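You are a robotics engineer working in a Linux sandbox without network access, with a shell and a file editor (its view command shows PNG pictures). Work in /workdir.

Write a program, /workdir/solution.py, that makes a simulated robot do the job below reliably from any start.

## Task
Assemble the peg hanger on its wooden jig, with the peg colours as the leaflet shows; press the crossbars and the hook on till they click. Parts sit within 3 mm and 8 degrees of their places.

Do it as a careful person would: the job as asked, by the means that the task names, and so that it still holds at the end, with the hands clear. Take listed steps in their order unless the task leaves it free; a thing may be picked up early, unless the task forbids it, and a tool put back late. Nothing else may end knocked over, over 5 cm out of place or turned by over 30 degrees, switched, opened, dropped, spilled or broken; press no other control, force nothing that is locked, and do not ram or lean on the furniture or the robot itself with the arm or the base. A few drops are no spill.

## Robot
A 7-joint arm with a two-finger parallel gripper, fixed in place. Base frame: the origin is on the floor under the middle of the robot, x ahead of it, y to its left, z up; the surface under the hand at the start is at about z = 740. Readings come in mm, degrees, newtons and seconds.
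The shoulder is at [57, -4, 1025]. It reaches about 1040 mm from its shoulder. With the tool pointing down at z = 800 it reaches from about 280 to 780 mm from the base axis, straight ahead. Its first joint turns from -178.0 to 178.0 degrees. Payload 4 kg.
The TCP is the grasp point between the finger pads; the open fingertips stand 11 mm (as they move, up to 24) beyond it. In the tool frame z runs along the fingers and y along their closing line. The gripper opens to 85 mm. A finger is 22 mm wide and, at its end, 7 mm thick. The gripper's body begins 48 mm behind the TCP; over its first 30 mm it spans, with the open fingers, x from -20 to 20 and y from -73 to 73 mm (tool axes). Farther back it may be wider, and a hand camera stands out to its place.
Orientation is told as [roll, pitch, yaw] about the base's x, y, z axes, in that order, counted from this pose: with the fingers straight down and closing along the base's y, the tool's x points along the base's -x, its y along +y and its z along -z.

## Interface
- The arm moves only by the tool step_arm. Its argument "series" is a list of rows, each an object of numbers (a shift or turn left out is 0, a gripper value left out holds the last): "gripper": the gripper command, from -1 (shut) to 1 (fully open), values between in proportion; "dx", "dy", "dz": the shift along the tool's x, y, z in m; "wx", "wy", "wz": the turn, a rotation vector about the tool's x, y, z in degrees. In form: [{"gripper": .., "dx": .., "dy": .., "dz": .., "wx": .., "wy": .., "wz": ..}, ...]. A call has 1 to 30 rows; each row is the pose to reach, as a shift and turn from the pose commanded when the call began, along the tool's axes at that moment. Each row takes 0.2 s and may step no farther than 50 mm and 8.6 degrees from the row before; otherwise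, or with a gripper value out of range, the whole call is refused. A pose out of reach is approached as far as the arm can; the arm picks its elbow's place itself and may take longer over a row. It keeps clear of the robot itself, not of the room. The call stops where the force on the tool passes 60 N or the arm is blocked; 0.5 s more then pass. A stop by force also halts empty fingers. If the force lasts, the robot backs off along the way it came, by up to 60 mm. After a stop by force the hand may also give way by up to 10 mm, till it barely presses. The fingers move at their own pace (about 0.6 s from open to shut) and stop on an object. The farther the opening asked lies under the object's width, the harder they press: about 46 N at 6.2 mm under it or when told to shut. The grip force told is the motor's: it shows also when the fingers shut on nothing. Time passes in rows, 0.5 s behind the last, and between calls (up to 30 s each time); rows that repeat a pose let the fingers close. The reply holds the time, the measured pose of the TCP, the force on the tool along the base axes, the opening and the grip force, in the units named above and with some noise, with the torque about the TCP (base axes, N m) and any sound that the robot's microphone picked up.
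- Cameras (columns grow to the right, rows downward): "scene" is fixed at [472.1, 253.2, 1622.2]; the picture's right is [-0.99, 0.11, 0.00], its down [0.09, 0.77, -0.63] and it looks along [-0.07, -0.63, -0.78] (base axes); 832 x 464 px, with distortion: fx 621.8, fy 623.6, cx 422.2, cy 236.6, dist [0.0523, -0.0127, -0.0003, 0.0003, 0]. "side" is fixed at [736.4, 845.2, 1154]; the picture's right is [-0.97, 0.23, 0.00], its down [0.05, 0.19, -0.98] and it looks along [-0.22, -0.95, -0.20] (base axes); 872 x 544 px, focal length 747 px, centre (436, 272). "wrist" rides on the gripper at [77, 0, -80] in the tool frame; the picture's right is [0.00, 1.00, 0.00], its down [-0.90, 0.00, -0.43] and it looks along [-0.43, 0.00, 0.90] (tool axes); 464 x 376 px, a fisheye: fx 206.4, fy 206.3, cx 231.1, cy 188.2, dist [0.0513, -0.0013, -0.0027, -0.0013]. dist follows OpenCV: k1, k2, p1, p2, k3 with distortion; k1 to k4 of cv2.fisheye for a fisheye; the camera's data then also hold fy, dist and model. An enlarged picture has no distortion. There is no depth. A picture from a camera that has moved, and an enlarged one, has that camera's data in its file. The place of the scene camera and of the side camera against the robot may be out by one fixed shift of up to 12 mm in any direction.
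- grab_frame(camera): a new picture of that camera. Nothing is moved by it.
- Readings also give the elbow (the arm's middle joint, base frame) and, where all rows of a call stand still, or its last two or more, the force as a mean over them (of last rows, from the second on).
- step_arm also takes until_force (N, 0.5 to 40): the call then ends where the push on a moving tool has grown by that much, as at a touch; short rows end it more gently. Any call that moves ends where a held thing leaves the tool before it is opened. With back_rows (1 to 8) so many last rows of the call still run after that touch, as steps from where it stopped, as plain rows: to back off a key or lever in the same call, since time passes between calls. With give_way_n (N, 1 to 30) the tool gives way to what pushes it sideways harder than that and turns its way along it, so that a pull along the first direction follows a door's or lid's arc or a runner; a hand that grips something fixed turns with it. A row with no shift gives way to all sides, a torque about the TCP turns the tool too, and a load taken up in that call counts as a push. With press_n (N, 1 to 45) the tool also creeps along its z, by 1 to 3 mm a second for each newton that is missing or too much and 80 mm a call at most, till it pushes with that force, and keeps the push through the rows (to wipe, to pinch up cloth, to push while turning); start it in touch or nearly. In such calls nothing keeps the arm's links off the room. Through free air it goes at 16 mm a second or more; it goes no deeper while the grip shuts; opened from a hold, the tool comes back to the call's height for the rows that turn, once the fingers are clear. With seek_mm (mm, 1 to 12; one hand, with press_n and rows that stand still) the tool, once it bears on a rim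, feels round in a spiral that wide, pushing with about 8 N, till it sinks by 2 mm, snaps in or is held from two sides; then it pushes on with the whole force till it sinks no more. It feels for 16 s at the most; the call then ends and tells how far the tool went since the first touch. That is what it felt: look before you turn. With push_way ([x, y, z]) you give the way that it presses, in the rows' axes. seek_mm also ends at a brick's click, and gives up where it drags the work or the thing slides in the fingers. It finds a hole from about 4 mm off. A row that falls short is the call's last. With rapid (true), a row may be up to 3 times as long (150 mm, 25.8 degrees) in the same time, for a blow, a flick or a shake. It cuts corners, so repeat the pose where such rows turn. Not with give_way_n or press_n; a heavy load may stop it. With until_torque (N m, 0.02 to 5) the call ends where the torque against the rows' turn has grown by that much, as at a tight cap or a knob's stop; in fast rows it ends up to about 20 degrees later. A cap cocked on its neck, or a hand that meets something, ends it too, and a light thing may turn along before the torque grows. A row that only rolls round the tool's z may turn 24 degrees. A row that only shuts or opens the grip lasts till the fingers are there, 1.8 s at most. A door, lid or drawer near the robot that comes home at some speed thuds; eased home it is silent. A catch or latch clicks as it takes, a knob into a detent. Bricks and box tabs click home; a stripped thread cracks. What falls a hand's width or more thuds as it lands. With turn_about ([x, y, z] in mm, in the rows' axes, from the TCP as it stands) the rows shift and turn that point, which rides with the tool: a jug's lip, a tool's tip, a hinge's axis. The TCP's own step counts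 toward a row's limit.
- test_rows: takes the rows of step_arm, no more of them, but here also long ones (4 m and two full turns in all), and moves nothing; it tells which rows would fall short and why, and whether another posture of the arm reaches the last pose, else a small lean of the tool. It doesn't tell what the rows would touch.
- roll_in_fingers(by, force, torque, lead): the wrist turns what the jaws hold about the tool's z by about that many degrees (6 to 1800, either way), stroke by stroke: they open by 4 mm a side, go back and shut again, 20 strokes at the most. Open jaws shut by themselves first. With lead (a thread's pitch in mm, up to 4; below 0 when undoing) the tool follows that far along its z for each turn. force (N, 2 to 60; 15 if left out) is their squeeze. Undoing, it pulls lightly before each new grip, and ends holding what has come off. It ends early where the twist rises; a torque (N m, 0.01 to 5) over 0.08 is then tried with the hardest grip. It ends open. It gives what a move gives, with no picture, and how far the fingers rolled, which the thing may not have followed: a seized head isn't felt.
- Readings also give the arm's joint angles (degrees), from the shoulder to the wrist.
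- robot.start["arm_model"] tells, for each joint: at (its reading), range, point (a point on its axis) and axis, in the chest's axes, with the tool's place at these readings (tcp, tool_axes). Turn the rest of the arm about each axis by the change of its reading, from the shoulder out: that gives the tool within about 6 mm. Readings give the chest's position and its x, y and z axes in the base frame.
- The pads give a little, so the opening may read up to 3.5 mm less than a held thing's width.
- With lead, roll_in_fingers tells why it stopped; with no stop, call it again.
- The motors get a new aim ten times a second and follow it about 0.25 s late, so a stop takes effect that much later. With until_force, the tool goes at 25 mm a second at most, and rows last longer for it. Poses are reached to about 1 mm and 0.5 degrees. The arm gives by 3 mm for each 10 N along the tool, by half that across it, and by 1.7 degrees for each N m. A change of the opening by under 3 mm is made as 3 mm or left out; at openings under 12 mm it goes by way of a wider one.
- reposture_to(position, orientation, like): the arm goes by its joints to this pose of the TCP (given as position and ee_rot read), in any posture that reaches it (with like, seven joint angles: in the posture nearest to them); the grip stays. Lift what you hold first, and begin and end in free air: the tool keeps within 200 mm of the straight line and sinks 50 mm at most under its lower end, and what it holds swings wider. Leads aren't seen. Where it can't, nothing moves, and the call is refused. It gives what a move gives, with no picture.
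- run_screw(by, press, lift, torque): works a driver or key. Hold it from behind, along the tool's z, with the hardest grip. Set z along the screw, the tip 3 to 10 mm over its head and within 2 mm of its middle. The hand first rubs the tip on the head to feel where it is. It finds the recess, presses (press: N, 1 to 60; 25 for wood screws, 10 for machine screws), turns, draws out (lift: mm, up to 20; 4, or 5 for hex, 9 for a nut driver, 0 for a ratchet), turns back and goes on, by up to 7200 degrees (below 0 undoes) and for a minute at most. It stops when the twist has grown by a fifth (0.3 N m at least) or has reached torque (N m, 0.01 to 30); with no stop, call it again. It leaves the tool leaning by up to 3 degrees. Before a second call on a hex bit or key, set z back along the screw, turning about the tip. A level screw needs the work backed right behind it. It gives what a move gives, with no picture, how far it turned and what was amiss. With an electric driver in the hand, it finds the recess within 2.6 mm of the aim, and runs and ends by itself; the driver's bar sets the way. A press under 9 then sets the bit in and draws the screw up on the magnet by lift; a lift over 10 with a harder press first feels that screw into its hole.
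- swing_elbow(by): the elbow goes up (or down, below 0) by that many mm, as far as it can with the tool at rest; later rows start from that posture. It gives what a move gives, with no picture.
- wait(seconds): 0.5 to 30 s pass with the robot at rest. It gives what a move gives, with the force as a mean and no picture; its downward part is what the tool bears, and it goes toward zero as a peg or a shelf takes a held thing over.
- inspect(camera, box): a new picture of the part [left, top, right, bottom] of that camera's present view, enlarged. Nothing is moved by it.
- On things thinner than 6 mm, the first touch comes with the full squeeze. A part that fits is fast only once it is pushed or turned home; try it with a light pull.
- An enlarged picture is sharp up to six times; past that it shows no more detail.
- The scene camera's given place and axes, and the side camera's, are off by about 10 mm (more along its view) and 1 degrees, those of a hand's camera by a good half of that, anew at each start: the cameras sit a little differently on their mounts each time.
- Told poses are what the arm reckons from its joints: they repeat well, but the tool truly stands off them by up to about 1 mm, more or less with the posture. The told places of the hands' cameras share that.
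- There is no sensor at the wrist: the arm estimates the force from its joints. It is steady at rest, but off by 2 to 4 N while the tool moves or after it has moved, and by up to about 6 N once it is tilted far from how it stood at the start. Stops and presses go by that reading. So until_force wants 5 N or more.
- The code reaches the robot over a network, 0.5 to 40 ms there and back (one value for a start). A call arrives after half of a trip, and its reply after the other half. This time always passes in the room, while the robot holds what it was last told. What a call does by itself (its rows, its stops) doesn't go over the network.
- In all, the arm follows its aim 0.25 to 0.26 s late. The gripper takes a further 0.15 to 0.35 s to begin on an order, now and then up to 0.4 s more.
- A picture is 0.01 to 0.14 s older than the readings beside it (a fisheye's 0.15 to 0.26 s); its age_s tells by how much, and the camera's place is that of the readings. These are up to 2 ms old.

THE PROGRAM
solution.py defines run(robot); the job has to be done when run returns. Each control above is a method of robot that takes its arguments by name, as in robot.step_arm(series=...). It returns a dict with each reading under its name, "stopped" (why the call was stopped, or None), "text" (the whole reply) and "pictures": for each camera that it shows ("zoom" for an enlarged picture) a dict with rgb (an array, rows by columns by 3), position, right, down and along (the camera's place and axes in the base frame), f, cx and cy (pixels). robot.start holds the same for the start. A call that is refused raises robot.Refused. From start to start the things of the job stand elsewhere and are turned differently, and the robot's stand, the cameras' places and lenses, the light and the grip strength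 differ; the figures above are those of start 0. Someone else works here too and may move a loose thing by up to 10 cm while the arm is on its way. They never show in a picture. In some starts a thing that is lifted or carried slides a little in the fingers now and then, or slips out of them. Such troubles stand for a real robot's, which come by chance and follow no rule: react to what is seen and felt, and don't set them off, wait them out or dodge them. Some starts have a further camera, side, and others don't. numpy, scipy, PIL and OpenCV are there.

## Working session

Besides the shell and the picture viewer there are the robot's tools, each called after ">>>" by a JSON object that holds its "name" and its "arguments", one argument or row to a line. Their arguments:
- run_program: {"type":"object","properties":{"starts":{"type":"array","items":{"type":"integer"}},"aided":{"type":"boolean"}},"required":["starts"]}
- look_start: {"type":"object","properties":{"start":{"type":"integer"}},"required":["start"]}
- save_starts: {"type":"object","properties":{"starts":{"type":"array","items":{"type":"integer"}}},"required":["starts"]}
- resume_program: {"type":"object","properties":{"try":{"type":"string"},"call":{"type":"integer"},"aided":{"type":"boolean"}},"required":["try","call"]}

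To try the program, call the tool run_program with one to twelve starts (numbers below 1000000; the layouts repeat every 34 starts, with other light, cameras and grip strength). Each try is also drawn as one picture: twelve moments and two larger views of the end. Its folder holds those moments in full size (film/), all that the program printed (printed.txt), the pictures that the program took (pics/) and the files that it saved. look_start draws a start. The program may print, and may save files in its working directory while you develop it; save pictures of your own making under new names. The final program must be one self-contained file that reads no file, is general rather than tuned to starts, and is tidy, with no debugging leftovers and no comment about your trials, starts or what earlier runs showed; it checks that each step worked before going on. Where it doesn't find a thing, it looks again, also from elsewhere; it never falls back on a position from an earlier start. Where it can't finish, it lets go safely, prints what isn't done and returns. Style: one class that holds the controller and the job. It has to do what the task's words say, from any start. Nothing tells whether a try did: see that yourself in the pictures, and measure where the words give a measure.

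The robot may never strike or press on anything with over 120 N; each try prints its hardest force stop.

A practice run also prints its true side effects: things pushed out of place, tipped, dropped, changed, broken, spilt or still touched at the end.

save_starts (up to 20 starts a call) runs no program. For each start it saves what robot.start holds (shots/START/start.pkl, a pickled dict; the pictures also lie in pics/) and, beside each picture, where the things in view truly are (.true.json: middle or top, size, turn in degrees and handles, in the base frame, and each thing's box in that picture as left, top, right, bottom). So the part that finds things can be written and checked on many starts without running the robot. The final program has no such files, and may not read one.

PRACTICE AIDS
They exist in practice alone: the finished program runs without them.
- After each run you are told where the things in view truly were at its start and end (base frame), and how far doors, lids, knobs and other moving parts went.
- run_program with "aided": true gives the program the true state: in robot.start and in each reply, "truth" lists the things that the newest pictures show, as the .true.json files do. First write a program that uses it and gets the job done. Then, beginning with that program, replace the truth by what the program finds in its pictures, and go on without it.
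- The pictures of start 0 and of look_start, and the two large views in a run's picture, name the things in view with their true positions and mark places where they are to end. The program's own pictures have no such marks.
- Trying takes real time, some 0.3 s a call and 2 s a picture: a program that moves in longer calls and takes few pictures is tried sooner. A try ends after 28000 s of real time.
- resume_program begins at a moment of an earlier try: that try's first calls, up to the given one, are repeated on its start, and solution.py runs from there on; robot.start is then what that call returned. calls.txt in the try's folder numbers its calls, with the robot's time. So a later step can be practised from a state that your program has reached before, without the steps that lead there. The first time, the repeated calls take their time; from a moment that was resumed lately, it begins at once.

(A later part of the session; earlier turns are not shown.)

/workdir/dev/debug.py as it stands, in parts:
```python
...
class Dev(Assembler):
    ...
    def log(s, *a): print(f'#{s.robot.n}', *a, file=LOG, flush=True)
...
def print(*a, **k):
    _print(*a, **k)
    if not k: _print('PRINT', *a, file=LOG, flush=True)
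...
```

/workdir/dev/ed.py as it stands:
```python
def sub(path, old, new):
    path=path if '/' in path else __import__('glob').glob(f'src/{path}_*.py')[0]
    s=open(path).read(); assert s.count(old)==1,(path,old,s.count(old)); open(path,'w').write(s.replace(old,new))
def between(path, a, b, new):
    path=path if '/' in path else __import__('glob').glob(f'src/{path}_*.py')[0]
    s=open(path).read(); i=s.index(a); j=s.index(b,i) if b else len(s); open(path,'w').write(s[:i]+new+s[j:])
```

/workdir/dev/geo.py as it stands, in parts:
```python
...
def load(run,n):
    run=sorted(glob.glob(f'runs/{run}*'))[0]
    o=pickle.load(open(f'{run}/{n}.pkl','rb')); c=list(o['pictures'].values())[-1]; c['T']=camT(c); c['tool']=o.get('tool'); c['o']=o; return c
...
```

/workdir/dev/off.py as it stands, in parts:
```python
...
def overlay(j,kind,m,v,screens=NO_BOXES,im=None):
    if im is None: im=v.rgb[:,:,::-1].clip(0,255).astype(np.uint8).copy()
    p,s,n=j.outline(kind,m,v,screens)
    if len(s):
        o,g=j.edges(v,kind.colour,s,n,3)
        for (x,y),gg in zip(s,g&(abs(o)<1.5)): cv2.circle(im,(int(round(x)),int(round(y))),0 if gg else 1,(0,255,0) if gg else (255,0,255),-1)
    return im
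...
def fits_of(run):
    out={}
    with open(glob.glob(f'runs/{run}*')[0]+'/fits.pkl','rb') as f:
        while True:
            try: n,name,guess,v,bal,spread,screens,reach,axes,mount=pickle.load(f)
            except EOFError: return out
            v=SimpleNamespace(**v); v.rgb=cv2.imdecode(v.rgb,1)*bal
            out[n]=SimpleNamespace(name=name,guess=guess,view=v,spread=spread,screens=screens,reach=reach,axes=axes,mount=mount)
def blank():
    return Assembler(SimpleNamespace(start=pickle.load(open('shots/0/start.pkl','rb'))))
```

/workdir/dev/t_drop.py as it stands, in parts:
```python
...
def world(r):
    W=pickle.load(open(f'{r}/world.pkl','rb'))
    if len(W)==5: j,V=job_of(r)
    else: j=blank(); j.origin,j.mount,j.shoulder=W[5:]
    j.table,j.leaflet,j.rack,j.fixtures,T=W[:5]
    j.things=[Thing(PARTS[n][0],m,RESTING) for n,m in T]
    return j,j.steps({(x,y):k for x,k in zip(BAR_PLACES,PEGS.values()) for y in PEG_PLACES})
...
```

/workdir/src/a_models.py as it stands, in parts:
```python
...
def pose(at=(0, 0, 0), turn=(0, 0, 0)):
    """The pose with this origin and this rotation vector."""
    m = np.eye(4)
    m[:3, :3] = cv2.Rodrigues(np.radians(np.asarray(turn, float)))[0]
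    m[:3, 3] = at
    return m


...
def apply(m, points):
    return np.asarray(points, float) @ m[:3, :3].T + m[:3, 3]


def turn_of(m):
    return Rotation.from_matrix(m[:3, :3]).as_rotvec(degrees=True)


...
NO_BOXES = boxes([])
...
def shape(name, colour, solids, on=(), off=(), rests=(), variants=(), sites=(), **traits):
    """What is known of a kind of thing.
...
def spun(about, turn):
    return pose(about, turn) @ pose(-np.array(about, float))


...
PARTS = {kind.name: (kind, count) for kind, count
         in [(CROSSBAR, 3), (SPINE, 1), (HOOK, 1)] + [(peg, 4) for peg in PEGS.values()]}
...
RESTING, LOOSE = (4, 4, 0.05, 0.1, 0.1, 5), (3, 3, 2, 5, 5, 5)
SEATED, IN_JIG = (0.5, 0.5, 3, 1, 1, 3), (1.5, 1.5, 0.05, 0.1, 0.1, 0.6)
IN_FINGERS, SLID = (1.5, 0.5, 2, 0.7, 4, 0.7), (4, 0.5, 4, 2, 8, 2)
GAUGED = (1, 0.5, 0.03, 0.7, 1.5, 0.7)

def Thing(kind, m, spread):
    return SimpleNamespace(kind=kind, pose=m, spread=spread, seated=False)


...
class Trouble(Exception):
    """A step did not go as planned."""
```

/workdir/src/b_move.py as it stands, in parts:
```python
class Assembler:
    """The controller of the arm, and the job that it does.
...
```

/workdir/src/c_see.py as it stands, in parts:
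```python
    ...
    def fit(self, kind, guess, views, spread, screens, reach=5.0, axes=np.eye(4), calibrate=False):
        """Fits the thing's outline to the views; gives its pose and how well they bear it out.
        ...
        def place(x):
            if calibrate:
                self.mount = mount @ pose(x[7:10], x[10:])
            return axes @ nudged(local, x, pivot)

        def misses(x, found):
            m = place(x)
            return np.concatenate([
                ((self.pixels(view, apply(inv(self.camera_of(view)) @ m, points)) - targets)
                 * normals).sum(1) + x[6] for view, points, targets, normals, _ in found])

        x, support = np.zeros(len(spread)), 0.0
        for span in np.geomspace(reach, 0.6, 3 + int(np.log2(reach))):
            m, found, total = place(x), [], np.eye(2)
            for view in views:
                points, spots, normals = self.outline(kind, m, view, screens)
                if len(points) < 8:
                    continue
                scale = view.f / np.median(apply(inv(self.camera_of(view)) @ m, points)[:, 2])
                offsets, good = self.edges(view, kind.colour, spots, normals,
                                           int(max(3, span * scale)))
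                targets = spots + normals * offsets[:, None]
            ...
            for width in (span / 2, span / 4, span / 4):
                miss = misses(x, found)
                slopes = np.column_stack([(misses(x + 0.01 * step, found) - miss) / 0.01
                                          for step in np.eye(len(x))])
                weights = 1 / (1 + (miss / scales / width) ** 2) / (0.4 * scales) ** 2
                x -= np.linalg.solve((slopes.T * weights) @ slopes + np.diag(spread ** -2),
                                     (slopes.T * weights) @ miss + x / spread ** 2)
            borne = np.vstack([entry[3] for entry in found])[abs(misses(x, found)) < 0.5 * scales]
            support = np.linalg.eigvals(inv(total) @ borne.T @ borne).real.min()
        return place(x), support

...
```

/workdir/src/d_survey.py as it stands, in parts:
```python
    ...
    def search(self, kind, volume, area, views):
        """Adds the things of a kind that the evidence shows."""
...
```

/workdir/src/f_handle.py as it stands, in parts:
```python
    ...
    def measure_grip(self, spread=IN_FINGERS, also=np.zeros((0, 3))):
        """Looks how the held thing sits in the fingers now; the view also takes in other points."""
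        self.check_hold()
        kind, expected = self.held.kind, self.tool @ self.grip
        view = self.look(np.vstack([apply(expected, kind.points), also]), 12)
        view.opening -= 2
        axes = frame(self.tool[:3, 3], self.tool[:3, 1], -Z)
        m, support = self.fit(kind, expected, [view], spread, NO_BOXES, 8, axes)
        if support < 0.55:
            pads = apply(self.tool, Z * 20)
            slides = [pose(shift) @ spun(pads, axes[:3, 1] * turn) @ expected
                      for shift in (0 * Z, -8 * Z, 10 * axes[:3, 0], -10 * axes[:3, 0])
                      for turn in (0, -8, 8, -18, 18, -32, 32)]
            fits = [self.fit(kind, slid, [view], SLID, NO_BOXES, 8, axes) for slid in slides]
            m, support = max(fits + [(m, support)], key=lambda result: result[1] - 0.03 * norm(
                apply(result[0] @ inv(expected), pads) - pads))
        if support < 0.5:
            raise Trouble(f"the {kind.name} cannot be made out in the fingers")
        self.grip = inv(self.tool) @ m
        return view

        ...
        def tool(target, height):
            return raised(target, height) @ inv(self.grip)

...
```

View /workdir/runs/023_start36/film.png

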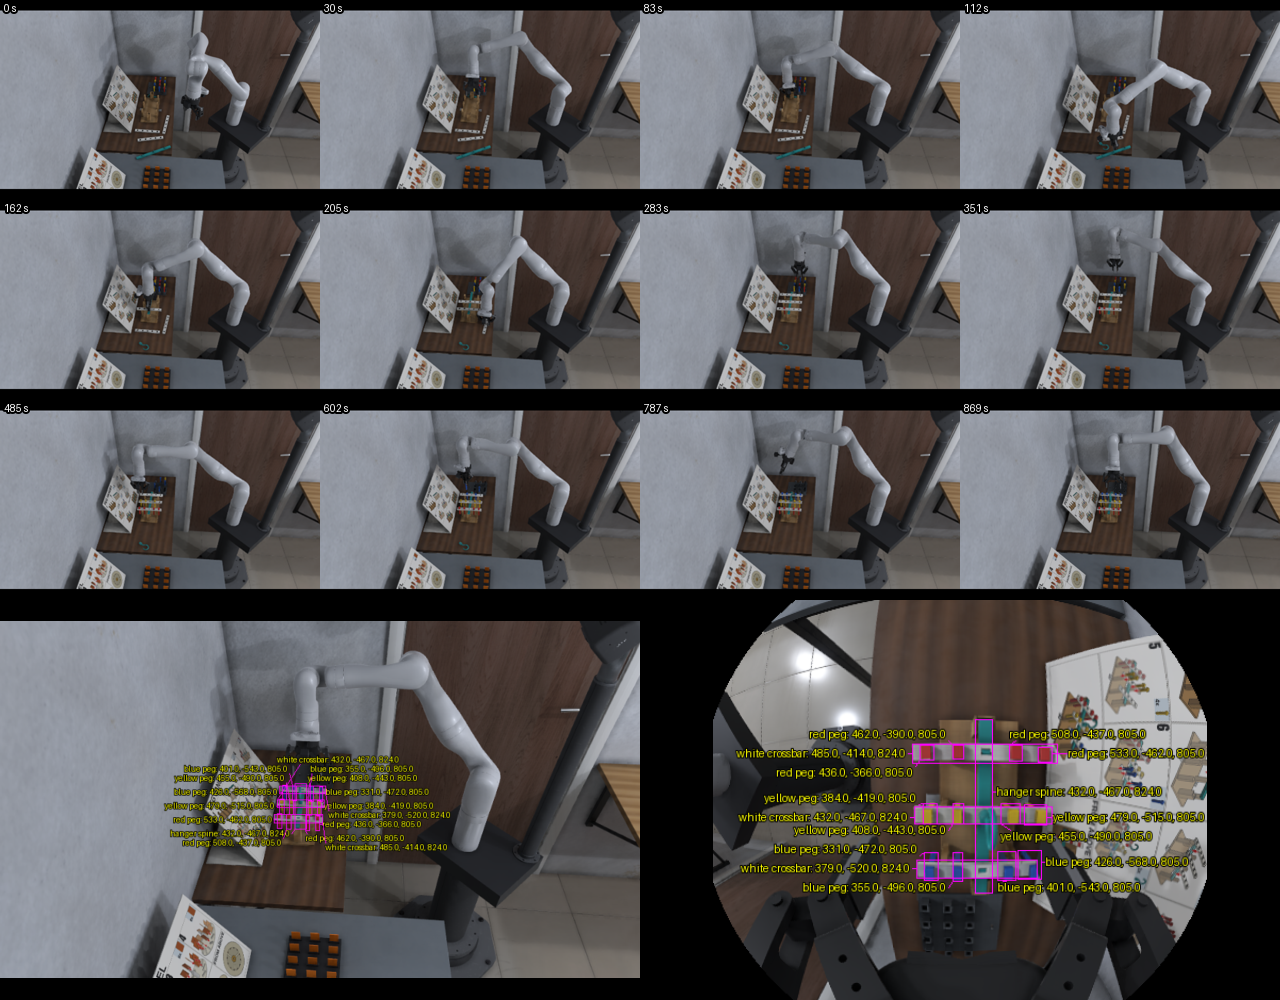

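```bash
cd /workdir && sed -n 143,242p runs/023_start36/log.txt | cut -c1-200
```

```text
#125 PICK red peg [-264.6 49.3 6][0 0 0.2] site [0 0 62] w 12 side 1 tilt 0 0 0 cost 0 -> [75 -33 31][0 0 0]
#126  step16 g21 [-264.6 48.2 158.1] psi 0 lean 0 err [0 -1.1 -1] 0.4 F [3 0 0] op 21.6  
#127  fit59 red peg v1 sup 0.87 [-264.9 49.4 6][0 0 -0.1] d [-0.2 0.1 0] [0 0 -0.3]
#128  step3  [-264.9 49.3 149.4] psi 0 lean 0 err [-0.1 -0 0.3] 0.3 F [2 0 -1] op 21.6  
#129  step18 uf [-264.7 49.2 89.1] psi 0 lean 0 err [0.2 -0.1 0] 0.3 F [1 -1 2] op 21.6  
#130  step3 g0 [-264.8 49.1 89.3] psi 0 lean 0 err [0.1 -0.2 0.2] 0.3 F [1 -1 2] op 12.0  
#131  step7  [-265.1 49.2 129] psi 0 lean 0 err [-0.3 -0.1 -0.1] 0.3 F [0 0 0] op 12.0  
#131 INSERT red peg
#132  step15  [75.4 -49.6 187.3] psi 0 lean 0 err [0.3 0.4 0] 0.2 F [0 0 -2] op 12.0  
#133  fit60 red peg v1 sup 0.90 [-0.2 0.4 84.4][-0.3 179.2 -0.1] d [0.2 0.2 1.1] [0.1 -0.8 0.2]
#134  step3  [75.7 -50.3 181.8] psi 0 lean 1 err [-0.3 0 0.4] 0.2 F [0 0 -2] op 12.0  
#135  step17 uf [75.7 -50.2 173.3] psi 0 lean 1 err [-0.2 0.1 12.9] 0.2 F [-1 0 0] op 12.0 stopped in row 11: the force on the tool chan ["stopped in row 11: the force on the tool changed by as much a
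#136  step3  [75.8 -50.7 178.6] psi 1 lean 1 err [0.2 -0.4 0.3] 0.4 F [1 -1 0] op 12.0  
#137  fit61 red peg v1 sup 0.78 [-7.3 0.2 85][-0.5 172.8 0.2] d [-3.8 -0 -0] [0.1 -7.2 0.1]
#137  fit62 crossbar v1 sup 0.97 [75.2 -0.2 80][-0 0 90.1] d [0.2 -0.2 0] [-0 0 0.1]
#138  step4  [79.1 -33.3 177.2] psi 1 lean 8 err [0.5 0.2 -0.1] 0.2 F [1 1 0] op 12.0  
#139  step8 uf [78.1 -33.9 172.7] psi 1 lean 8 err [-0.5 -0.3 1.9] 0.2 F [1 2 3] op 12.0  
#140  step22 uf [78.3 -33.5 172.6] psi 1 lean 8 err [-0.3 0 54.3] 0.3 F [2 0 0] op 12.0 stopped in row 4: the force on the tool chang ["stopped in row 4: the force on the tool changed by as much as wa
#141  step8  [78.6 -33.5 189.7] psi 0 lean 8 err [-0.1 0.1 0.4] 0.6 F [0 1 -1] op 12.0  
#142  step6  [78.4 -50.2 189.5] psi 0 lean 8 err [0.1 0.2 0.2] 0.5 F [-1 -1 0] op 12.0  
#143  fit63 red peg v1 sup 0.97 [11.4 2 85.2][0.8 -172 2.1] d [3.1 0.7 0.2] [-1.4 7.6 0.2]
#144  step4  [74.5 -50.3 182.6] psi 0 lean 1 err [0 -0.4 -0.3] 0.3 F [1 -1 -1] op 12.0  
#145  step16 uf [74.3 -50.5 173.2] psi 0 lean 1 err [-0.1 -0.7 11.3] 0.2 F [2 0 -1] op 12.0 stopped in row 12: the force on the tool chan ["stopped in row 12: the force on the tool changed by as much 
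#146  step3  [75 -49.5 177.9] psi 0 lean 2 err [0.3 0.3 -0.3] 0.4 F [2 0 -2] op 12.0  
#147  fit64 red peg v1 sup 0.88 [0.2 -0.8 85.2][-0.7 180 0.7] d [0.3 -0 -0] [0.1 -0.2 -0]
#147  fit65 crossbar v1 sup 0.97 [74.9 -0 80][-0 0 90] d [-0.1 -0 0] [-0 -0 0]
#148  step3  [76.2 -32.6 177] psi 0 lean 1 err [1.1 0.3 -0.2] 0.3 F [1 -1 1] op 12.0  
#149  step3  [74.9 -32.5 177.4] psi 0 lean 1 err [-0.3 0.4 0.2] 0.3 F [1 -1 1] op 12.0  
#150  step8 uf [74.9 -32.8 170.7] psi 0 lean 1 err [-0.3 0.1 -0] 0.3 F [2 -2 2] op 12.0  
#151  step22 uf [75.1 -33.3 117.9] psi 0 lean 1 err [-0 -0.4 -0.3] 0.3 F [-1 -1 -1] op 12.0  
#151   in at [0 -0 1.7][0.3 -0 -0]
#152  step3 g20 [75.2 -33.3 118] psi 0 lean 1 err [0.1 -0.4 -0.2] 0.3 F [-1 -1 -1] op 20.0  
#153  step7  [75 -32.2 188] psi 0 lean 1 err [-0.7 0.1 0] 0.1 F [2 0 -1] op 20.0  
#154  fit66 red peg v1 sup 0.55 [74.9 -33 31.3][0.1 0.4 0.2] d [0.3 -0.1 0.3] [0.1 0.4 0.2]
#154 PICK red peg [-224.6 49.4 6][0 0 0.2] site [0 0 62] w 12 side 1 tilt 0 0 0 cost 0 -> [75 33 31][0 0 0]
#155  step11 g21 [-224.7 49.2 158.8] psi 0 lean 0 err [-0.1 -0.2 -0.3] 0.1 F [0 -1 1] op 20.0  
#156  fit67 red peg v1 sup 0.91 [-224.7 49.5 6][0 0 -0.2] d [-0 0.2 0] [-0 0 -0.3]
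#157  step3  [-224.9 49.5 149.6] psi 0 lean 0 err [-0.3 0 0.5] 0.2 F [-1 -1 -1] op 20.0  
#158  step18 uf [-224 49.2 89.1] psi 0 lean 0 err [0.6 -0.3 0] 0.2 F [0 0 0] op 20.0  
#159  step3 g0 [-224 49.2 89.2] psi -0 lean 0 err [0.6 -0.3 0.1] 0.3 F [0 0 0] op 12.0  
#160  step6  [-224.5 49.8 129.1] psi -0 lean 0 err [0.2 0.2 0] 0.3 F [2 -1 -1] op 12.0  
#160 INSERT red peg
#161  step14  [75.6 49.7 187.2] psi -0 lean 0 err [0 -0.3 -0] 0.2 F [-1 -1 1] op 12.0  
#162  fit68 red peg v1 sup 0.96 [0.7 0.3 83.3][-0.1 179.9 -0.3] d [0.2 0 0.1] [-0 -0.1 0.1]
#163  step3  [75.6 50 180.5] psi -0 lean 0 err [-0.3 0 0.2] 0.3 F [1 -1 0] op 12.0  
#164  step17 uf [75.7 49.6 171.1] psi -0 lean 0 err [-0.2 -0.4 11.8] 0.3 F [1 -1 1] op 12.0 stopped in row 11: the force on the tool chan ["stopped in row 11: the force on the tool changed by as much 
#165  step3  [76.1 50.9 176] psi 0 lean 0 err [0.2 0.9 -0.1] 0.5 F [1 0 0] op 12.0  
#166  fit69 red peg v1 sup 0.88 [0.8 -0.4 83.1][-0.3 179.8 0.5] d [-0 0.1 0] [0 -0.1 0.1]
#166  fit70 crossbar v1 sup 0.97 [74.4 0.2 80][0 -0 90] d [-0.6 0.2 0] [0 -0 0]
#167  step3  [75.5 33 174.9] psi 0 lean 0 err [0.1 -0.1 -0.2] 0.3 F [0 0 -2] op 12.0  
#168  step8 uf [75.5 32.6 169] psi 0 lean 0 err [0.1 -0.5 0.4] 0.4 F [0 0 -2] op 12.0  
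#169  step22 uf [75.7 32.8 115.8] psi 0 lean 0 err [0.3 -0.3 -0.3] 0.4 F [0 0 -1] op 12.0  
#169   in at [0 -0.5 1.7][-0.1 0.2 0.3]
#170  step3 g20 [75.7 32.8 115.9] psi 0 lean 0 err [0.3 -0.3 -0.2] 0.3 F [0 0 0] op 20.0  
#171  step7  [76.1 32.6 186.2] psi 0 lean 0 err [-0.1 -0.4 0.3] 0.0 F [2 3 -1] op 20.0  
#172  fit71 red peg v1 sup 0.68 [74.3 33.1 31.2][0 0.5 -0.1] d [0.3 -0.2 0.2] [0 0.5 -0.1]
#172 PICK red peg [-184.7 89.5 6][0 0 0.2] site [0 0 62] w 12 side 1 tilt 0 0 0 cost 3 -> [75 -68 31][0 0 180]
#173  step10 g21 [-184.9 89.7 159] psi 0 lean 0 err [-0.2 0.2 -0.1] 0.2 F [0 1 0] op 20.0  
#174  fit72 red peg v1 sup 0.94 [-184.8 89.6 6][0 0 -0.1] d [-0.1 0.2 0] [-0 0 -0.3]
#175  step3  [-185 89.5 149.2] psi -0 lean 0 err [-0.2 -0.2 0.1] 0.1 F [0 0 0] op 20.0  
#176  step18 uf [-184.1 89.6 89.4] psi -0 lean 0 err [0.7 -0 0.3] 0.1 F [0 0 -2] op 20.0  
#177  step3 g0 [-184.1 89.6 89.6] psi -0 lean 0 err [0.7 -0 0.5] 0.1 F [0 0 -2] op 12.0  
#178  step6  [-184.7 89.7 129.7] psi -0 lean 0 err [0.1 0.1 0.6] 0.1 F [-1 0 -1] op 12.0  
#178 INSERT red peg
#180  step32  [74 -49.8 187.5] psi 180 lean 0 err [-0.3 0.2 -0.1] 0.2 F [1 0 0] op 12.0  
#181  fit73 red peg v1 sup 0.98 [1.2 -0.7 82.4][-0 179.6 1] d [0.6 -0.4 -1.2] [0.6 -0.5 0]
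#182  step3  [73.5 -50 179.6] psi 180 lean 1 err [0.3 -0.2 0.2] 0.3 F [1 0 1] op 12.0  
#183  step17 uf [74 -50.2 171.8] psi 180 lean 1 err [0.7 -0.3 13.4] 0.3 F [2 1 1] op 12.0 stopped in row 12: the force on the tool chan ["stopped in row 12: the force on the tool changed by as much as
#184  step3  [73.2 -50.1 176.5] psi -180 lean 1 err [-0.7 -0.3 -0.3] 0.2 F [0 -1 0] op 12.0  
#185  fit74 red peg v1 sup 0.82 [0.8 0 83.8][0.1 -179.7 -0.2] d [-0.3 -0 -0] [0.1 0.5 0.1]
#185  fit75 crossbar v1 sup 0.96 [74.1 -0.4 80][0 -0 90.1] d [-0.9 -0.4 0] [0 -0 0.1]
#186  step3  [73.8 -68.2 175.2] psi -180 lean 1 err [-0 -0.1 -0.6] 0.2 F [1 0 0] op 12.0  
#187  step8 uf [74 -68.4 169] psi -180 lean 1 err [0.2 -0.3 -0.3] 0.2 F [1 0 0] op 12.0  
#188  fit76 crossbar v1 sup 0.78 [74.5 -0.2 80.6][-0.1 0.1 90.2] d [-0.5 -0.2 0.6] [-0.2 0 0.2]
#189  step22 uf [73.6 -68 116.7] psi -180 lean 1 err [-0.2 0.1 -0.1] 0.2 F [0 -2 2] op 12.0  
#189   in at [0.5 -0.2 1.9][-0.1 -0.2 -0.1]
#190  step3 g20 [73.6 -68 116.7] psi -179 lean 1 err [-0.2 0.1 -0.1] 0.5 F [0 -2 2] op 20.0  
#191  step7  [74 -67.1 186.5] psi -179 lean 1 err [0.2 0.1 -0.2] 0.0 F [-2 -1 -2] op 20.0  
#192  fit77 red peg v1 sup 0.98 [74.3 -68 31.3][0.6 0.1 -179.5] d [-0.2 0.3 0.3] [0.1 -0.4 0.4]
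#192 PICK red peg [-304.5 9.2 6][0 0 0.2] site [0 0 62] w 12 side -1 tilt 0 0 0 cost 4 -> [75 68 31][0 0 0]
#193  step13 g21 [-305 7.5 159.4] psi -180 lean 0 err [-0.5 -1.6 0.3] 0.2 F [0 -2 -2] op 20.0  
#194  fit78 red peg v1 sup 0.93 [-305.2 8.7 6][0 0 0.1] d [-0.6 -0.5 0] [0 -0 -0.1]
#195  step3  [-304.7 9 150.2] psi -180 lean 0 err [0.5 0.4 1.1] 0.3 F [0 -2 -2] op 20.0  
#196  step3  [-305.5 8.9 148.9] psi -180 lean 0 err [-0.4 0.2 -0.2] 0.3 F [0 -2 -2] op 20.0  
#197  step17 uf [-305.6 8.4 88.5] psi -180 lean 0 err [-0.4 -0.3 -0.6] 0.3 F [0 -2 0] op 20.0  
#198  step3 g0 [-305.7 8.5 88.6] psi -180 lean 0 err [-0.5 -0.2 -0.5] 0.4 F [0 -1 -1] op 12.0  
#199  step6  [-305.6 8.8 129.3] psi -180 lean 0 err [-0.4 0.1 0.2] 0.4 F [1 -1 -2] op 12.0  
#199 INSERT red peg
#200  step15  [74.6 50 185.8] psi -180 lean 0 err [0.1 0 -0.8] 0.2 F [-2 -1 0] op 12.0  
#201  fit79 red peg v1 sup 0.97 [0.3 -0.7 82][-179.4 0.1 -0.3] d [-0 -0.4 -0.6] [0.6 -0.1 -0.1]
#202  step3  [74.7 49.8 178.7] psi 180 lean 1 err [0.2 -0.4 -0.3] 0.4 F [-2 -2 -1] op 12.0  
#203  step16 uf [74.5 50.2 170.4] psi 180 lean 1 err [0.1 0.1 12.4] 0.4 F [-1 -1 -1] op 12.0 stopped in row 11: the force on the tool chan ["stopped in row 11: the force on the tool changed by as much
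#204  step3  [74.2 49.7 175] psi -180 lean 1 err [-0.4 -0.4 -0.4] 0.5 F [0 -1 -1] op 12.0  
#205  fit80 red peg v1 sup 0.91 [0.9 0.5 82.4][179.8 0 -0.7] d [-0 -0 -0] [0.1 0.1 0.1]
#205  fit81 crossbar v1 sup 0.96 [73.9 -0 80][0 -0 90.2] d [-1.1 -0 0] [0 0 0.2]
#206  step3  [73.4 67.9 174] psi -180 lean 1 err [0 -0.3 -0.4] 0.2 F [1 -2 -1] op 12.0  
#207  step8 uf [73.6 68.5 168.3] psi -180 lean 1 err [0.2 0.3 0.4] 0.2 F [0 -1 -1] op 12.0  
#208  fit82 crossbar v1 sup 0.94 [74.4 0.2 80.7][0.3 -0.3 90] d [-0.6 0.1 0.7] [0.4 0 0]
#209  step22 uf [73.9 68 115.9] psi -180 lean 1 err [0.5 -0.2 0.5] 0.1 F [-1 -1 2] op 12.0  
#209   in at [0.3 -0.3 2.5][-0.1 0.1 0]
```

```bash
cd /workdir && cat > /tmp/e1.py <<'EOF'
exec(open('dev/ed.py').read())
sub('a','''IN_FINGERS, SLID = (1.5, 0.5, 2, 0.7, 4, 0.7), (4, 0.5, 4, 2, 8, 2)
GAUGED = (1, 0.5, 0.03, 0.7, 1.5, 0.7)''','''IN_FINGERS, SLID = (0.7, 0.5, 2, 0.5, 0.8, 0.7), (4, 0.5, 4, 2, 8, 2)
GAUGED = (0.7, 0.5, 0.03, 0.3, 0.3, 0.7)''')
sub('c','''m, found, total = place(x), [], np.eye(2)''','''m, found, total = place(x), [], 2 * np.eye(2)''')
sub('c','''support = np.linalg.eigvals(inv(total) @ borne.T @ borne).real.min()''','''support = np.linalg.eigvals(inv(total) @ (borne.T @ borne + np.eye(2))).real.min()''')
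between('f','        m, support = self.fit(kind, expected, [view], spread, NO_BOXES, 8, axes)','        self.grip = inv(self.tool) @ m','''        m, support = self.fit(kind, expected, [view], spread, NO_BOXES, 4, axes)
        if support < 0.6:
            pads = apply(self.tool, Z * 20)
            slides = [pose(shift) @ spun(pads, axes[:3, 1] * turn) @ expected
                      for shift in (0 * Z, -8 * Z, 10 * axes[:3, 0], -10 * axes[:3, 0])
                      for turn in (0, -8, 8, -18, 18, -32, 32)]
            fits = [self.fit(kind, slid, [view], SLID, NO_BOXES, 6, axes) for slid in slides]
            best = max(fits, key=lambda result: result[1] - 0.015 * norm(
                apply(result[0] @ inv(expected), pads) - pads))
            if best[1] > support + 0.2:
                m, support = best
        if support < 0.35:
            raise Trouble(f"the {kind.name} cannot be made out in the fingers")
''')
EOF
python /tmp/e1.py; ls -la /tmp/held.pkl; sed -n 442,483p runs/023_start36/log.txt | cut -c1-170; sed -n 537,550p runs/023_start36/log.txt | cut -c1-170
```

```text
-rw-r--r-- 1 agent agent 304995428 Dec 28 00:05 /tmp/held.pkl
#381 PICK hook [252.6 51.9 0][0 0 119.9] site [0 0 24] w 6 side 1 tilt 0 0 0 cost 0 -> [0 0 88][0 0 0]
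#383  step27 g22 [252.6 52.3 113.7] psi 120 lean 0 err [-0.1 0.4 0.2] 0.4 F [2 1 -1] op 20.8  
#384  fit158 hook v1 sup 0.96 [252 52.4 0][-0.1 0 119.7] d [-0.6 0.5 0] [-0 -0 -0.2]
#385  step3  [251.8 52.2 103.7] psi 120 lean 0 err [-0.2 -0.2 0.2] 0.2 F [0 1 0] op 20.8  
#386  step18 uf [252.1 52.3 43.3] psi 120 lean 0 err [0.1 -0.1 -0.2] 0.2 F [0 0 -1] op 20.8  
#387  step3 g0 [252.3 52.3 44] psi 120 lean 0 err [0.3 -0.1 0.5] 0.2 F [0 0 1] op 6.5  
#388  step6  [252.1 52.6 83.5] psi 120 lean 0 err [0 0.2 -0] 0.2 F [0 -1 -2] op 6.5  
#388 INSERT hook
#389  step23  [-0.8 0.5 159.4] psi 0 lean 0 err [-0.5 0.5 0.4] 0.2 F [2 -2 0] op 6.5  
#390  fit159 hook v1 sup 0.56 [-2.3 0.4 48.2][-1.1 174.6 -0.6] d [1.4 0.1 4.4] [-0.4 -5.3 0.7]
#391  fit160 spine v1 sup 0.91 [-0.3 0 70][-0 0 -0] d [-0.3 0 0] [-0 0 -0]
#392  step3  [1.8 -0.1 152.1] psi 1 lean 6 err [-0.2 -0.1 0.9] 0.3 F [1 -1 0] op 6.5  
#393  step3  [2 -0.1 150.9] psi 1 lean 6 err [-0 -0.1 -0.3] 0.3 F [1 0 0] op 6.5  
#394  step8 uf [2 -0.2 144.6] psi 1 lean 5 err [-0 -0.3 -0.1] 0.3 F [1 0 0] op 6.5  
#395  step10 uf [1.9 -0.2 143.1] psi 1 lean 5 err [-0.1 -0.2 9.4] 0.3 F [1 0 0] op 6.5 stopped in row 7: the force on the tool chang ["stopped in row 7: the force on the 
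#396  step9  [1.8 0.3 163] psi 1 lean 6 err [-0.2 0.3 -0.2] 0.3 F [1 -2 -3] op 6.5  
#397  step3  [2.8 0.5 162.9] psi 1 lean 6 err [0.6 0.5 -0.3] 0.3 F [1 -2 -2] op 6.5  
#398  fit161 hook v1 sup 0.64 [1.9 -0 49.3][-1.7 179.4 -0] d [0 -0 1.1] [-0 -0.9 0.4]
#399  fit162 spine v1 sup 0.90 [-0.2 -0.3 70][-0 0 -0] d [-0.2 -0.3 0] [-0 0 -0]
#400  step3  [2.4 -0.1 152.1] psi 1 lean 6 err [0.1 0.2 -0.2] 0.1 F [0 -2 -1] op 6.5  
#401  step8 uf [2 -0.4 145.8] psi 1 lean 6 err [-0.3 -0.1 0] 0.1 F [1 -1 0] op 6.5  
#402  step10 uf [2.4 -0.7 142.9] psi 1 lean 6 err [0.1 -0.4 8.1] 0.4 F [1 -1 0] op 6.5 stopped in row 8: the force on the tool chang ["stopped in row 8: the force on the 
#403  step10  [2.5 0.1 163.9] psi 1 lean 7 err [0.2 0.4 -0.4] 0.4 F [0 -2 -1] op 6.5  
#404  step3  [2.5 0.2 163.9] psi 1 lean 7 err [0.1 0.1 -0.4] 0.4 F [0 -2 -1] op 6.5  
#405  fit163 hook v1 sup 0.36 [3.4 -0 47.8][2.2 -178.5 0.2] d [-0.1 -0.1 -1.4] [0.1 1.1 0.3]
#406  fit192 spine v1 sup 0.90 [-0.2 -0.4 70][-0 0 0] d [-0.2 -0.4 -0] [-0 0 0]
#407  step4  [-1.2 0.4 154.9] psi 2 lean 5 err [0.2 0.6 0.2] 0.3 F [0 -1 -1] op 6.5  
#408  step8 uf [-1.1 0.2 147.9] psi 2 lean 5 err [0.3 0.3 -0.3] 0.3 F [1 -1 0] op 6.5  
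#409  step10 uf [-1.1 -0.1 143.3] psi 2 lean 5 err [0.3 0.1 6.1] 0.3 F [0 -1 1] op 6.5 stopped in row 9: the force on the tool chang ["stopped in row 9: the force on the 
#409   in at [0.4 -0.1 3.6][-0.2 -0.1 -0.1]
#410  step3  [-1.1 -0.1 143.3] psi 2 lean 5 err [0 0 3] 0.1 F [-1 0 5] op 6.5  
#411  step3  [-1.1 -0.1 143.3] psi 2 lean 5 err [0 0 6] 0.1 F [-1 1 10] op 6.5  
#412  step3  [-1.2 -0.2 143.3] psi 2 lean 5 err [-0.1 -0.1 9] 0.1 F [-2 2 14] op 6.5  
#413  step3  [-1.2 -0.3 143.3] psi 2 lean 5 err [-0.1 -0.2 12] 0.2 F [-3 3 18] op 6.5  
#414  step3  [-1.2 -0.5 143.2] psi 2 lean 5 err [-0.1 -0.4 14.9] 0.2 F [-4 5 23] op 6.5  
#415  step3  [-1.2 -0.7 143.2] psi 2 lean 5 err [-0.1 -0.6 17.9] 0.3 F [-5 6 27] op 6.5  
#416  step3  [-1.4 -0.8 143] psi 2 lean 5 err [-0.3 -0.7 20.7] 0.4 F [-6 7 31] op 6.5  
#417  step3  [-1.5 -0.7 143] psi 2 lean 5 err [-0.1 0.1 1.5] 0.0 F [-1 0 4] op 6.5  
#418  step3 g14 [-1.3 -1.1 141.4] psi 2 lean 5 err [0.1 -0.3 -0.1] 0.0 F [1 -2 2] op 14.8  
#419  step7  [-8.6 -0.7 210.8] psi 2 lean 5 err [-0.7 -0.6 -0.3] 0.0 F [3 -2 -2] op 14.8  
#420  fit193 hook v1 sup 0.36 [1 0.7 94.2][0.8 0.1 -3.3] d [0.2 0.6 6.2] [0.8 0.1 -3.3]
PRINT the hook is not where it should be
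#467 INSERT hook
#468  step17  [-0.2 0.1 159.5] psi -0 lean 0 err [-0.3 0.1 0.2] 0.3 F [-1 -1 -2] op 6.5  
#469  fit211 hook v1 sup 0.50 [-1.8 0.2 48.4][-1.1 174.6 -0.3] d [1.5 0.1 4.3] [-0.4 -5.5 0.7]
#470  fit240 spine v1 sup 0.91 [0.5 -0.1 70][0 0 0.1] d [0.5 -0.1 -0] [0 0 0.1]
#471  step3  [-0 0.3 147.8] psi 1 lean 2 err [0.5 0.4 0.5] 0.4 F [-1 -1 0] op 6.5  
#472  step3  [-0.2 0.4 146.7] psi 1 lean 2 err [0.3 0.5 -0.6] 0.5 F [0 -1 1] op 6.5  
#473  step3  [-0.2 0.4 146.8] psi 1 lean 2 err [0.3 0.5 -0.5] 0.4 F [0 -1 1] op 6.5  
#474  step8 uf [-0.6 -0.9 140.8] psi 1 lean 2 err [-0.2 -0.8 0] 0.2 F [-3 -1 -1] op 6.5  
#475  step10 uf [-0.6 -0.9 133.6] psi 1 lean 2 err [-0.2 -0.8 3.8] 0.2 F [-4 0 5] op 6.5  
#475   in at [-0.2 -0.8 1.3][-0.1 0.1 -0.2]
#476  step3  [-0.6 -0.9 133.4] psi 1 lean 2 err [-0.2 -0.8 6.6] 0.2 F [-4 1 9] op 6.5  
#477  step3  [-0.6 -0.9 133.3] psi 1 lean 2 err [-0.1 -0.8 9.5] 0.2 F [-5 2 14] op 6.5  
#478  step3  [-0.2 -0.6 132.4] psi 1 lean 2 err [0.3 -0.5 11.6] 0.3 F [-6 5 17] op 6.5  ['heard: snap']
#479  step2  [-0.2 -0.6 132.4] psi 1 lean 2 err [0 0 1.5] 0.1 F [-2 0 1] op 6.5  
```

```bash
cd /workdir && rm /tmp/held.pkl; cat > dev/t_held2.py <<'EOF'
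exec(open('dev/off.py').read())
import re
KINDS={p[0].name:p[0] for p in PARTS.values()}
want=sys.argv[1]
j=blank(); rows=[]
for run in sys.argv[2:]:
    d=glob.glob(f'runs/{run}*')[0]; F=fits_of(run); log=open(d+'/log.txt').read().split('\n'); j.fixtures=pickle.load(open(d+'/world.pkl','rb'))[3]
    for k,l in enumerate(log):
        if ('INSERT' in l or 'SET_DOWN' in l):
            ms=[m for x in log[k+1:k+6] if (m:=re.search(r'fit(\d+) ([\w ]+) v1',x))]
            if not ms or want not in ms[0][2] or int(ms[0][1]) not in F: continue
            f=F[int(ms[0][1])]; j.mount=f.mount; kind=KINDS[f.name]
            m,s=j.fit(kind,f.guess,[f.view],IN_FINGERS,f.screens,4,f.axes)
            dd=apply(inv(f.axes),m[:3,3])-apply(inv(f.axes),f.guess[:3,3]); t=turn_of(inv(f.axes)@m@inv(f.guess)@f.axes)
            rows.append([s,*dd,*t])
            if want!='peg' or s<0.8 or abs(dd).max()>1.5: print(run,ms[0][1],l.split()[1],f.name,round(s,2),dd.round(1),t.round(1))
rows=np.array(rows); print(len(rows),'mean',rows.mean(0),'sd',rows.std(0))
EOF
python dev/t_held2.py hook 019_start0 021_start36 021_start42 023_start36 023_start38 023_start42 023_start44 023_start55 023_start61; python dev/t_held2.py peg 019_start0 021_start36 021_start42 023_start36 023_start38 023_start42 023_start55 023_start61;  python dev/t_held2.py spine 023_start36 023_start38 023_start42 023_start44 023_start55 023_start61
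```

```text
023_start36 47 INSERT spine 0.91 [-0.1  0.1  1.2] [-0.  -0.1  0.2]
023_start38 32 INSERT spine 0.87 [-0.   0.1  0.6] [ 0.   0.2 -0.2]
023_start42 17 INSERT spine 0.91 [ 0.3  0.3 -0.1] [ 0.  -0.2 -0.2]
023_start44 16 INSERT spine 0.89 [-0.1  0.2  1.9] [-0.   0.2 -0. ]
023_start55 33 INSERT spine 0.88 [0.  0.  0.7] [0.  0.2 0.1]
023_start61 45 INSERT spine 0.5 [0.1 0.4 0.4] [-0.   0.2  0.2]
023_start61 87 INSERT spine 0.92 [ 0.2  0.2 -0.3] [-0.   0.3  0.1]
7 mean [ 0.84  0.05  0.19  0.65 -0.01  0.12  0.02] sd [0.14 0.15 0.13 0.69 0.02 0.18 0.17]Traceback (most recent call last):
  File "/workdir/dev/t_held2.py", line 7, in <module>
    d=glob.glob(f'runs/{run}*')[0]; F=fits_of(run); log=open(d+'/log.txt').read().split('\n'); j.fixtures=pickle.load(open(d+'/world.pkl','rb'))[3]
                                                                                                                      ~~~~^^^^^^^^^^^^^^^^^^^^^
FileNotFoundError: [Errno 2] No such file or directory: 'runs/019_start0/world.pkl'
Traceback (most recent call last):
  File "/workdir/dev/t_held2.py", line 7, in <module>
    d=glob.glob(f'runs/{run}*')[0]; F=fits_of(run); log=open(d+'/log.txt').read().split('\n'); j.fixtures=pickle.load(open(d+'/world.pkl','rb'))[3]
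                                                                                                                      ~~~~^^^^^^^^^^^^^^^^^^^^^
FileNotFoundError: [Errno 2] No such file or directory: 'runs/019_start0/world.pkl'
```

```bash
cd /workdir && python dev/t_held2.py hook 021_start36 021_start42 023_start36 023_start38 023_start42 023_start44 023_start55 023_start61 2>&1 | tail -20; python dev/t_held2.py peg 021_start36 021_start42 023_start36 023_start38 023_start42 023_start55 023_start61 2>&1 | tail -20; python dev/t_one.py 023_start36 1.5 159 211
```

```text
021_start36 17 SET_DOWN hook 0.77 [-1.3 -0.4 -3.6] [ 1.3  1.3 -2.2]
023_start36 17 SET_DOWN hook 0.04 [ 1.4 -1.   5.4] [ 0.  -0.3 -0.1]
023_start36 157 SET_DOWN hook 0.92 [ 0.2 -0.  -0. ] [0.2 0.3 0.1]
023_start36 159 INSERT hook 0.6 [ 0.6  0.2 -0.5] [ 0.1  0.3 -0. ]
023_start36 209 SET_DOWN hook 0.21 [-0.5 -3.1  2.4] [ 1.1 -0.4 -0. ]
023_start36 211 INSERT hook 0.57 [ 0.7  0.2 -0.6] [-0.   0.6 -0. ]
023_start38 16 SET_DOWN hook 0.84 [2.1 1.3 5. ] [-1.5 -1.8  2.9]
023_start55 17 SET_DOWN hook 0.87 [ 0.  -0.1  0.5] [-0.  -0.6 -0.1]
8 mean [ 0.6   0.4  -0.37  1.08  0.14 -0.07  0.06] sd [0.3  1.01 1.19 2.82 0.81 0.86 1.29]
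023_start38 55 INSERT red peg 0.75 [0.2 0.5 0. ] [-0.2 -0.   0.2]
023_start38 202 INSERT red peg 0.76 [ 0.2 -0.2 -0.4] [-0.   0.1  0.1]
023_start38 455 SET_DOWN red peg 0.97 [ 0.9 -1.9 -0.1] [ 1.4  0.4 -0.1]
023_start38 586 INSERT red peg 0.78 [ 0.2 -0.6 -0. ] [ 0.4 -0.2 -0.1]
023_start38 699 SET_DOWN red peg 0.75 [-0.3  0.1  1.2] [-0.  -0.2  0.3]
023_start55 56 INSERT red peg 0.7 [ 0.   0.4 -0.2] [-0.4 -0.  -0.1]
023_start55 244 SET_DOWN red peg 0.15 [1.2 2.6 0.6] [-2.   1.   0.3]
023_start55 514 INSERT red peg 0.75 [ 0.  -0.3 -0.5] [ 0.2 -0.2 -0.1]
023_start55 624 INSERT red peg 0.72 [ 0.1  0.7 -0.5] [-0.6 -0.3  0.1]
023_start61 110 INSERT red peg 0.58 [-0.1  0.7 -0.2] [-0.1 -0.1  0.2]
56 mean [ 0.91  0.    0.04 -0.05  0.05 -0.18  0.05] sd [0.14 0.26 0.57 0.4  0.44 0.26 0.1 ]
159 hook 0.58 [-2.29  0.35 48.18] [ -1.05 174.58  -0.63] (464, 464, 3) 480
211 hook 0.52 [-1.78  0.21 48.39] [ -1.08 174.58  -0.28] (464, 464, 3) 482
```

View /workdir/v/a.png

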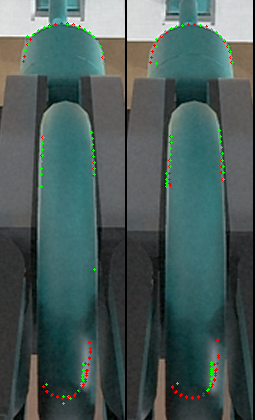

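```bash
cd /workdir && cat > dev/t_held3.py <<'EOF'
exec(open('dev/off.py').read())
KINDS={p[0].name:p[0] for p in PARTS.values()}
j=blank(); ims=[]
for arg in sys.argv[1:]:
    run,ns=arg.split(':'); d=glob.glob(f'runs/{run}*')[0]; F=fits_of(run); j.fixtures=pickle.load(open(d+'/world.pkl','rb'))[3]
    for n in map(int,ns.split(',')):
        f=F[n]; j.mount=f.mount; kind=KINDS[f.name]; j.tool=f.view.tool; j.held=Thing(kind,f.guess,LOOSE); j.grip=inv(j.tool)@f.guess
        j.check_hold=lambda:None; f.view.opening+=2; j.look=lambda *a:f.view; sup=[]
        def fit(*a,**k):
            r=Assembler.fit(j,*a,**k); sup.append(r[1]); return r
        j.fit=fit
        try: j.measure_grip()
        except Trouble as t: print(t)
        m=j.tool@j.grip
        print(run,n,f.name,'first',round(sup[0],2),'best',round(max(sup),2),(apply(inv(f.axes),m[:3,3])-apply(inv(f.axes),f.guess[:3,3])).round(1),turn_of(inv(f.axes)@m@inv(f.guess)@f.axes).round(1))
        im=overlay(j,kind,m,f.view); ims.append(cv2.resize(im,None,fx=380/im.shape[0],fy=380/im.shape[0]))
cv2.imwrite('v/a.png',np.hstack(ims[:4]))
EOF
python dev/t_held3.py 023_start36:17,209,159,211 023_start55:244 023_start61:45,110
```

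```text
023_start36 17 hook first 0.04 best 0.85 [21.9  9.4 -4.2] [-4.5 16.  21.5]
023_start36 209 hook first 0.17 best 0.73 [16.6 -5.8 -2.1] [ 4.3 14.5  0.3]
023_start36 159 hook first 0.6 best 0.6 [ 0.6  0.2 -0.5] [ 0.1  0.3 -0. ]
023_start36 211 hook first 0.57 best 0.63 [ 0.7  0.2 -0.6] [-0.   0.6 -0. ]
023_start55 244 red peg first 0.11 best 0.52 [ 5.2  3.  -1.3] [-2.7  4.1  1.4]
023_start61 45 spine first 0.5 best 0.59 [0.1 0.4 0.4] [-0.   0.2  0.2]
023_start61 110 red peg first 0.58 best 0.62 [-0.1  0.7 -0.2] [-0.1 -0.1  0.2]
```

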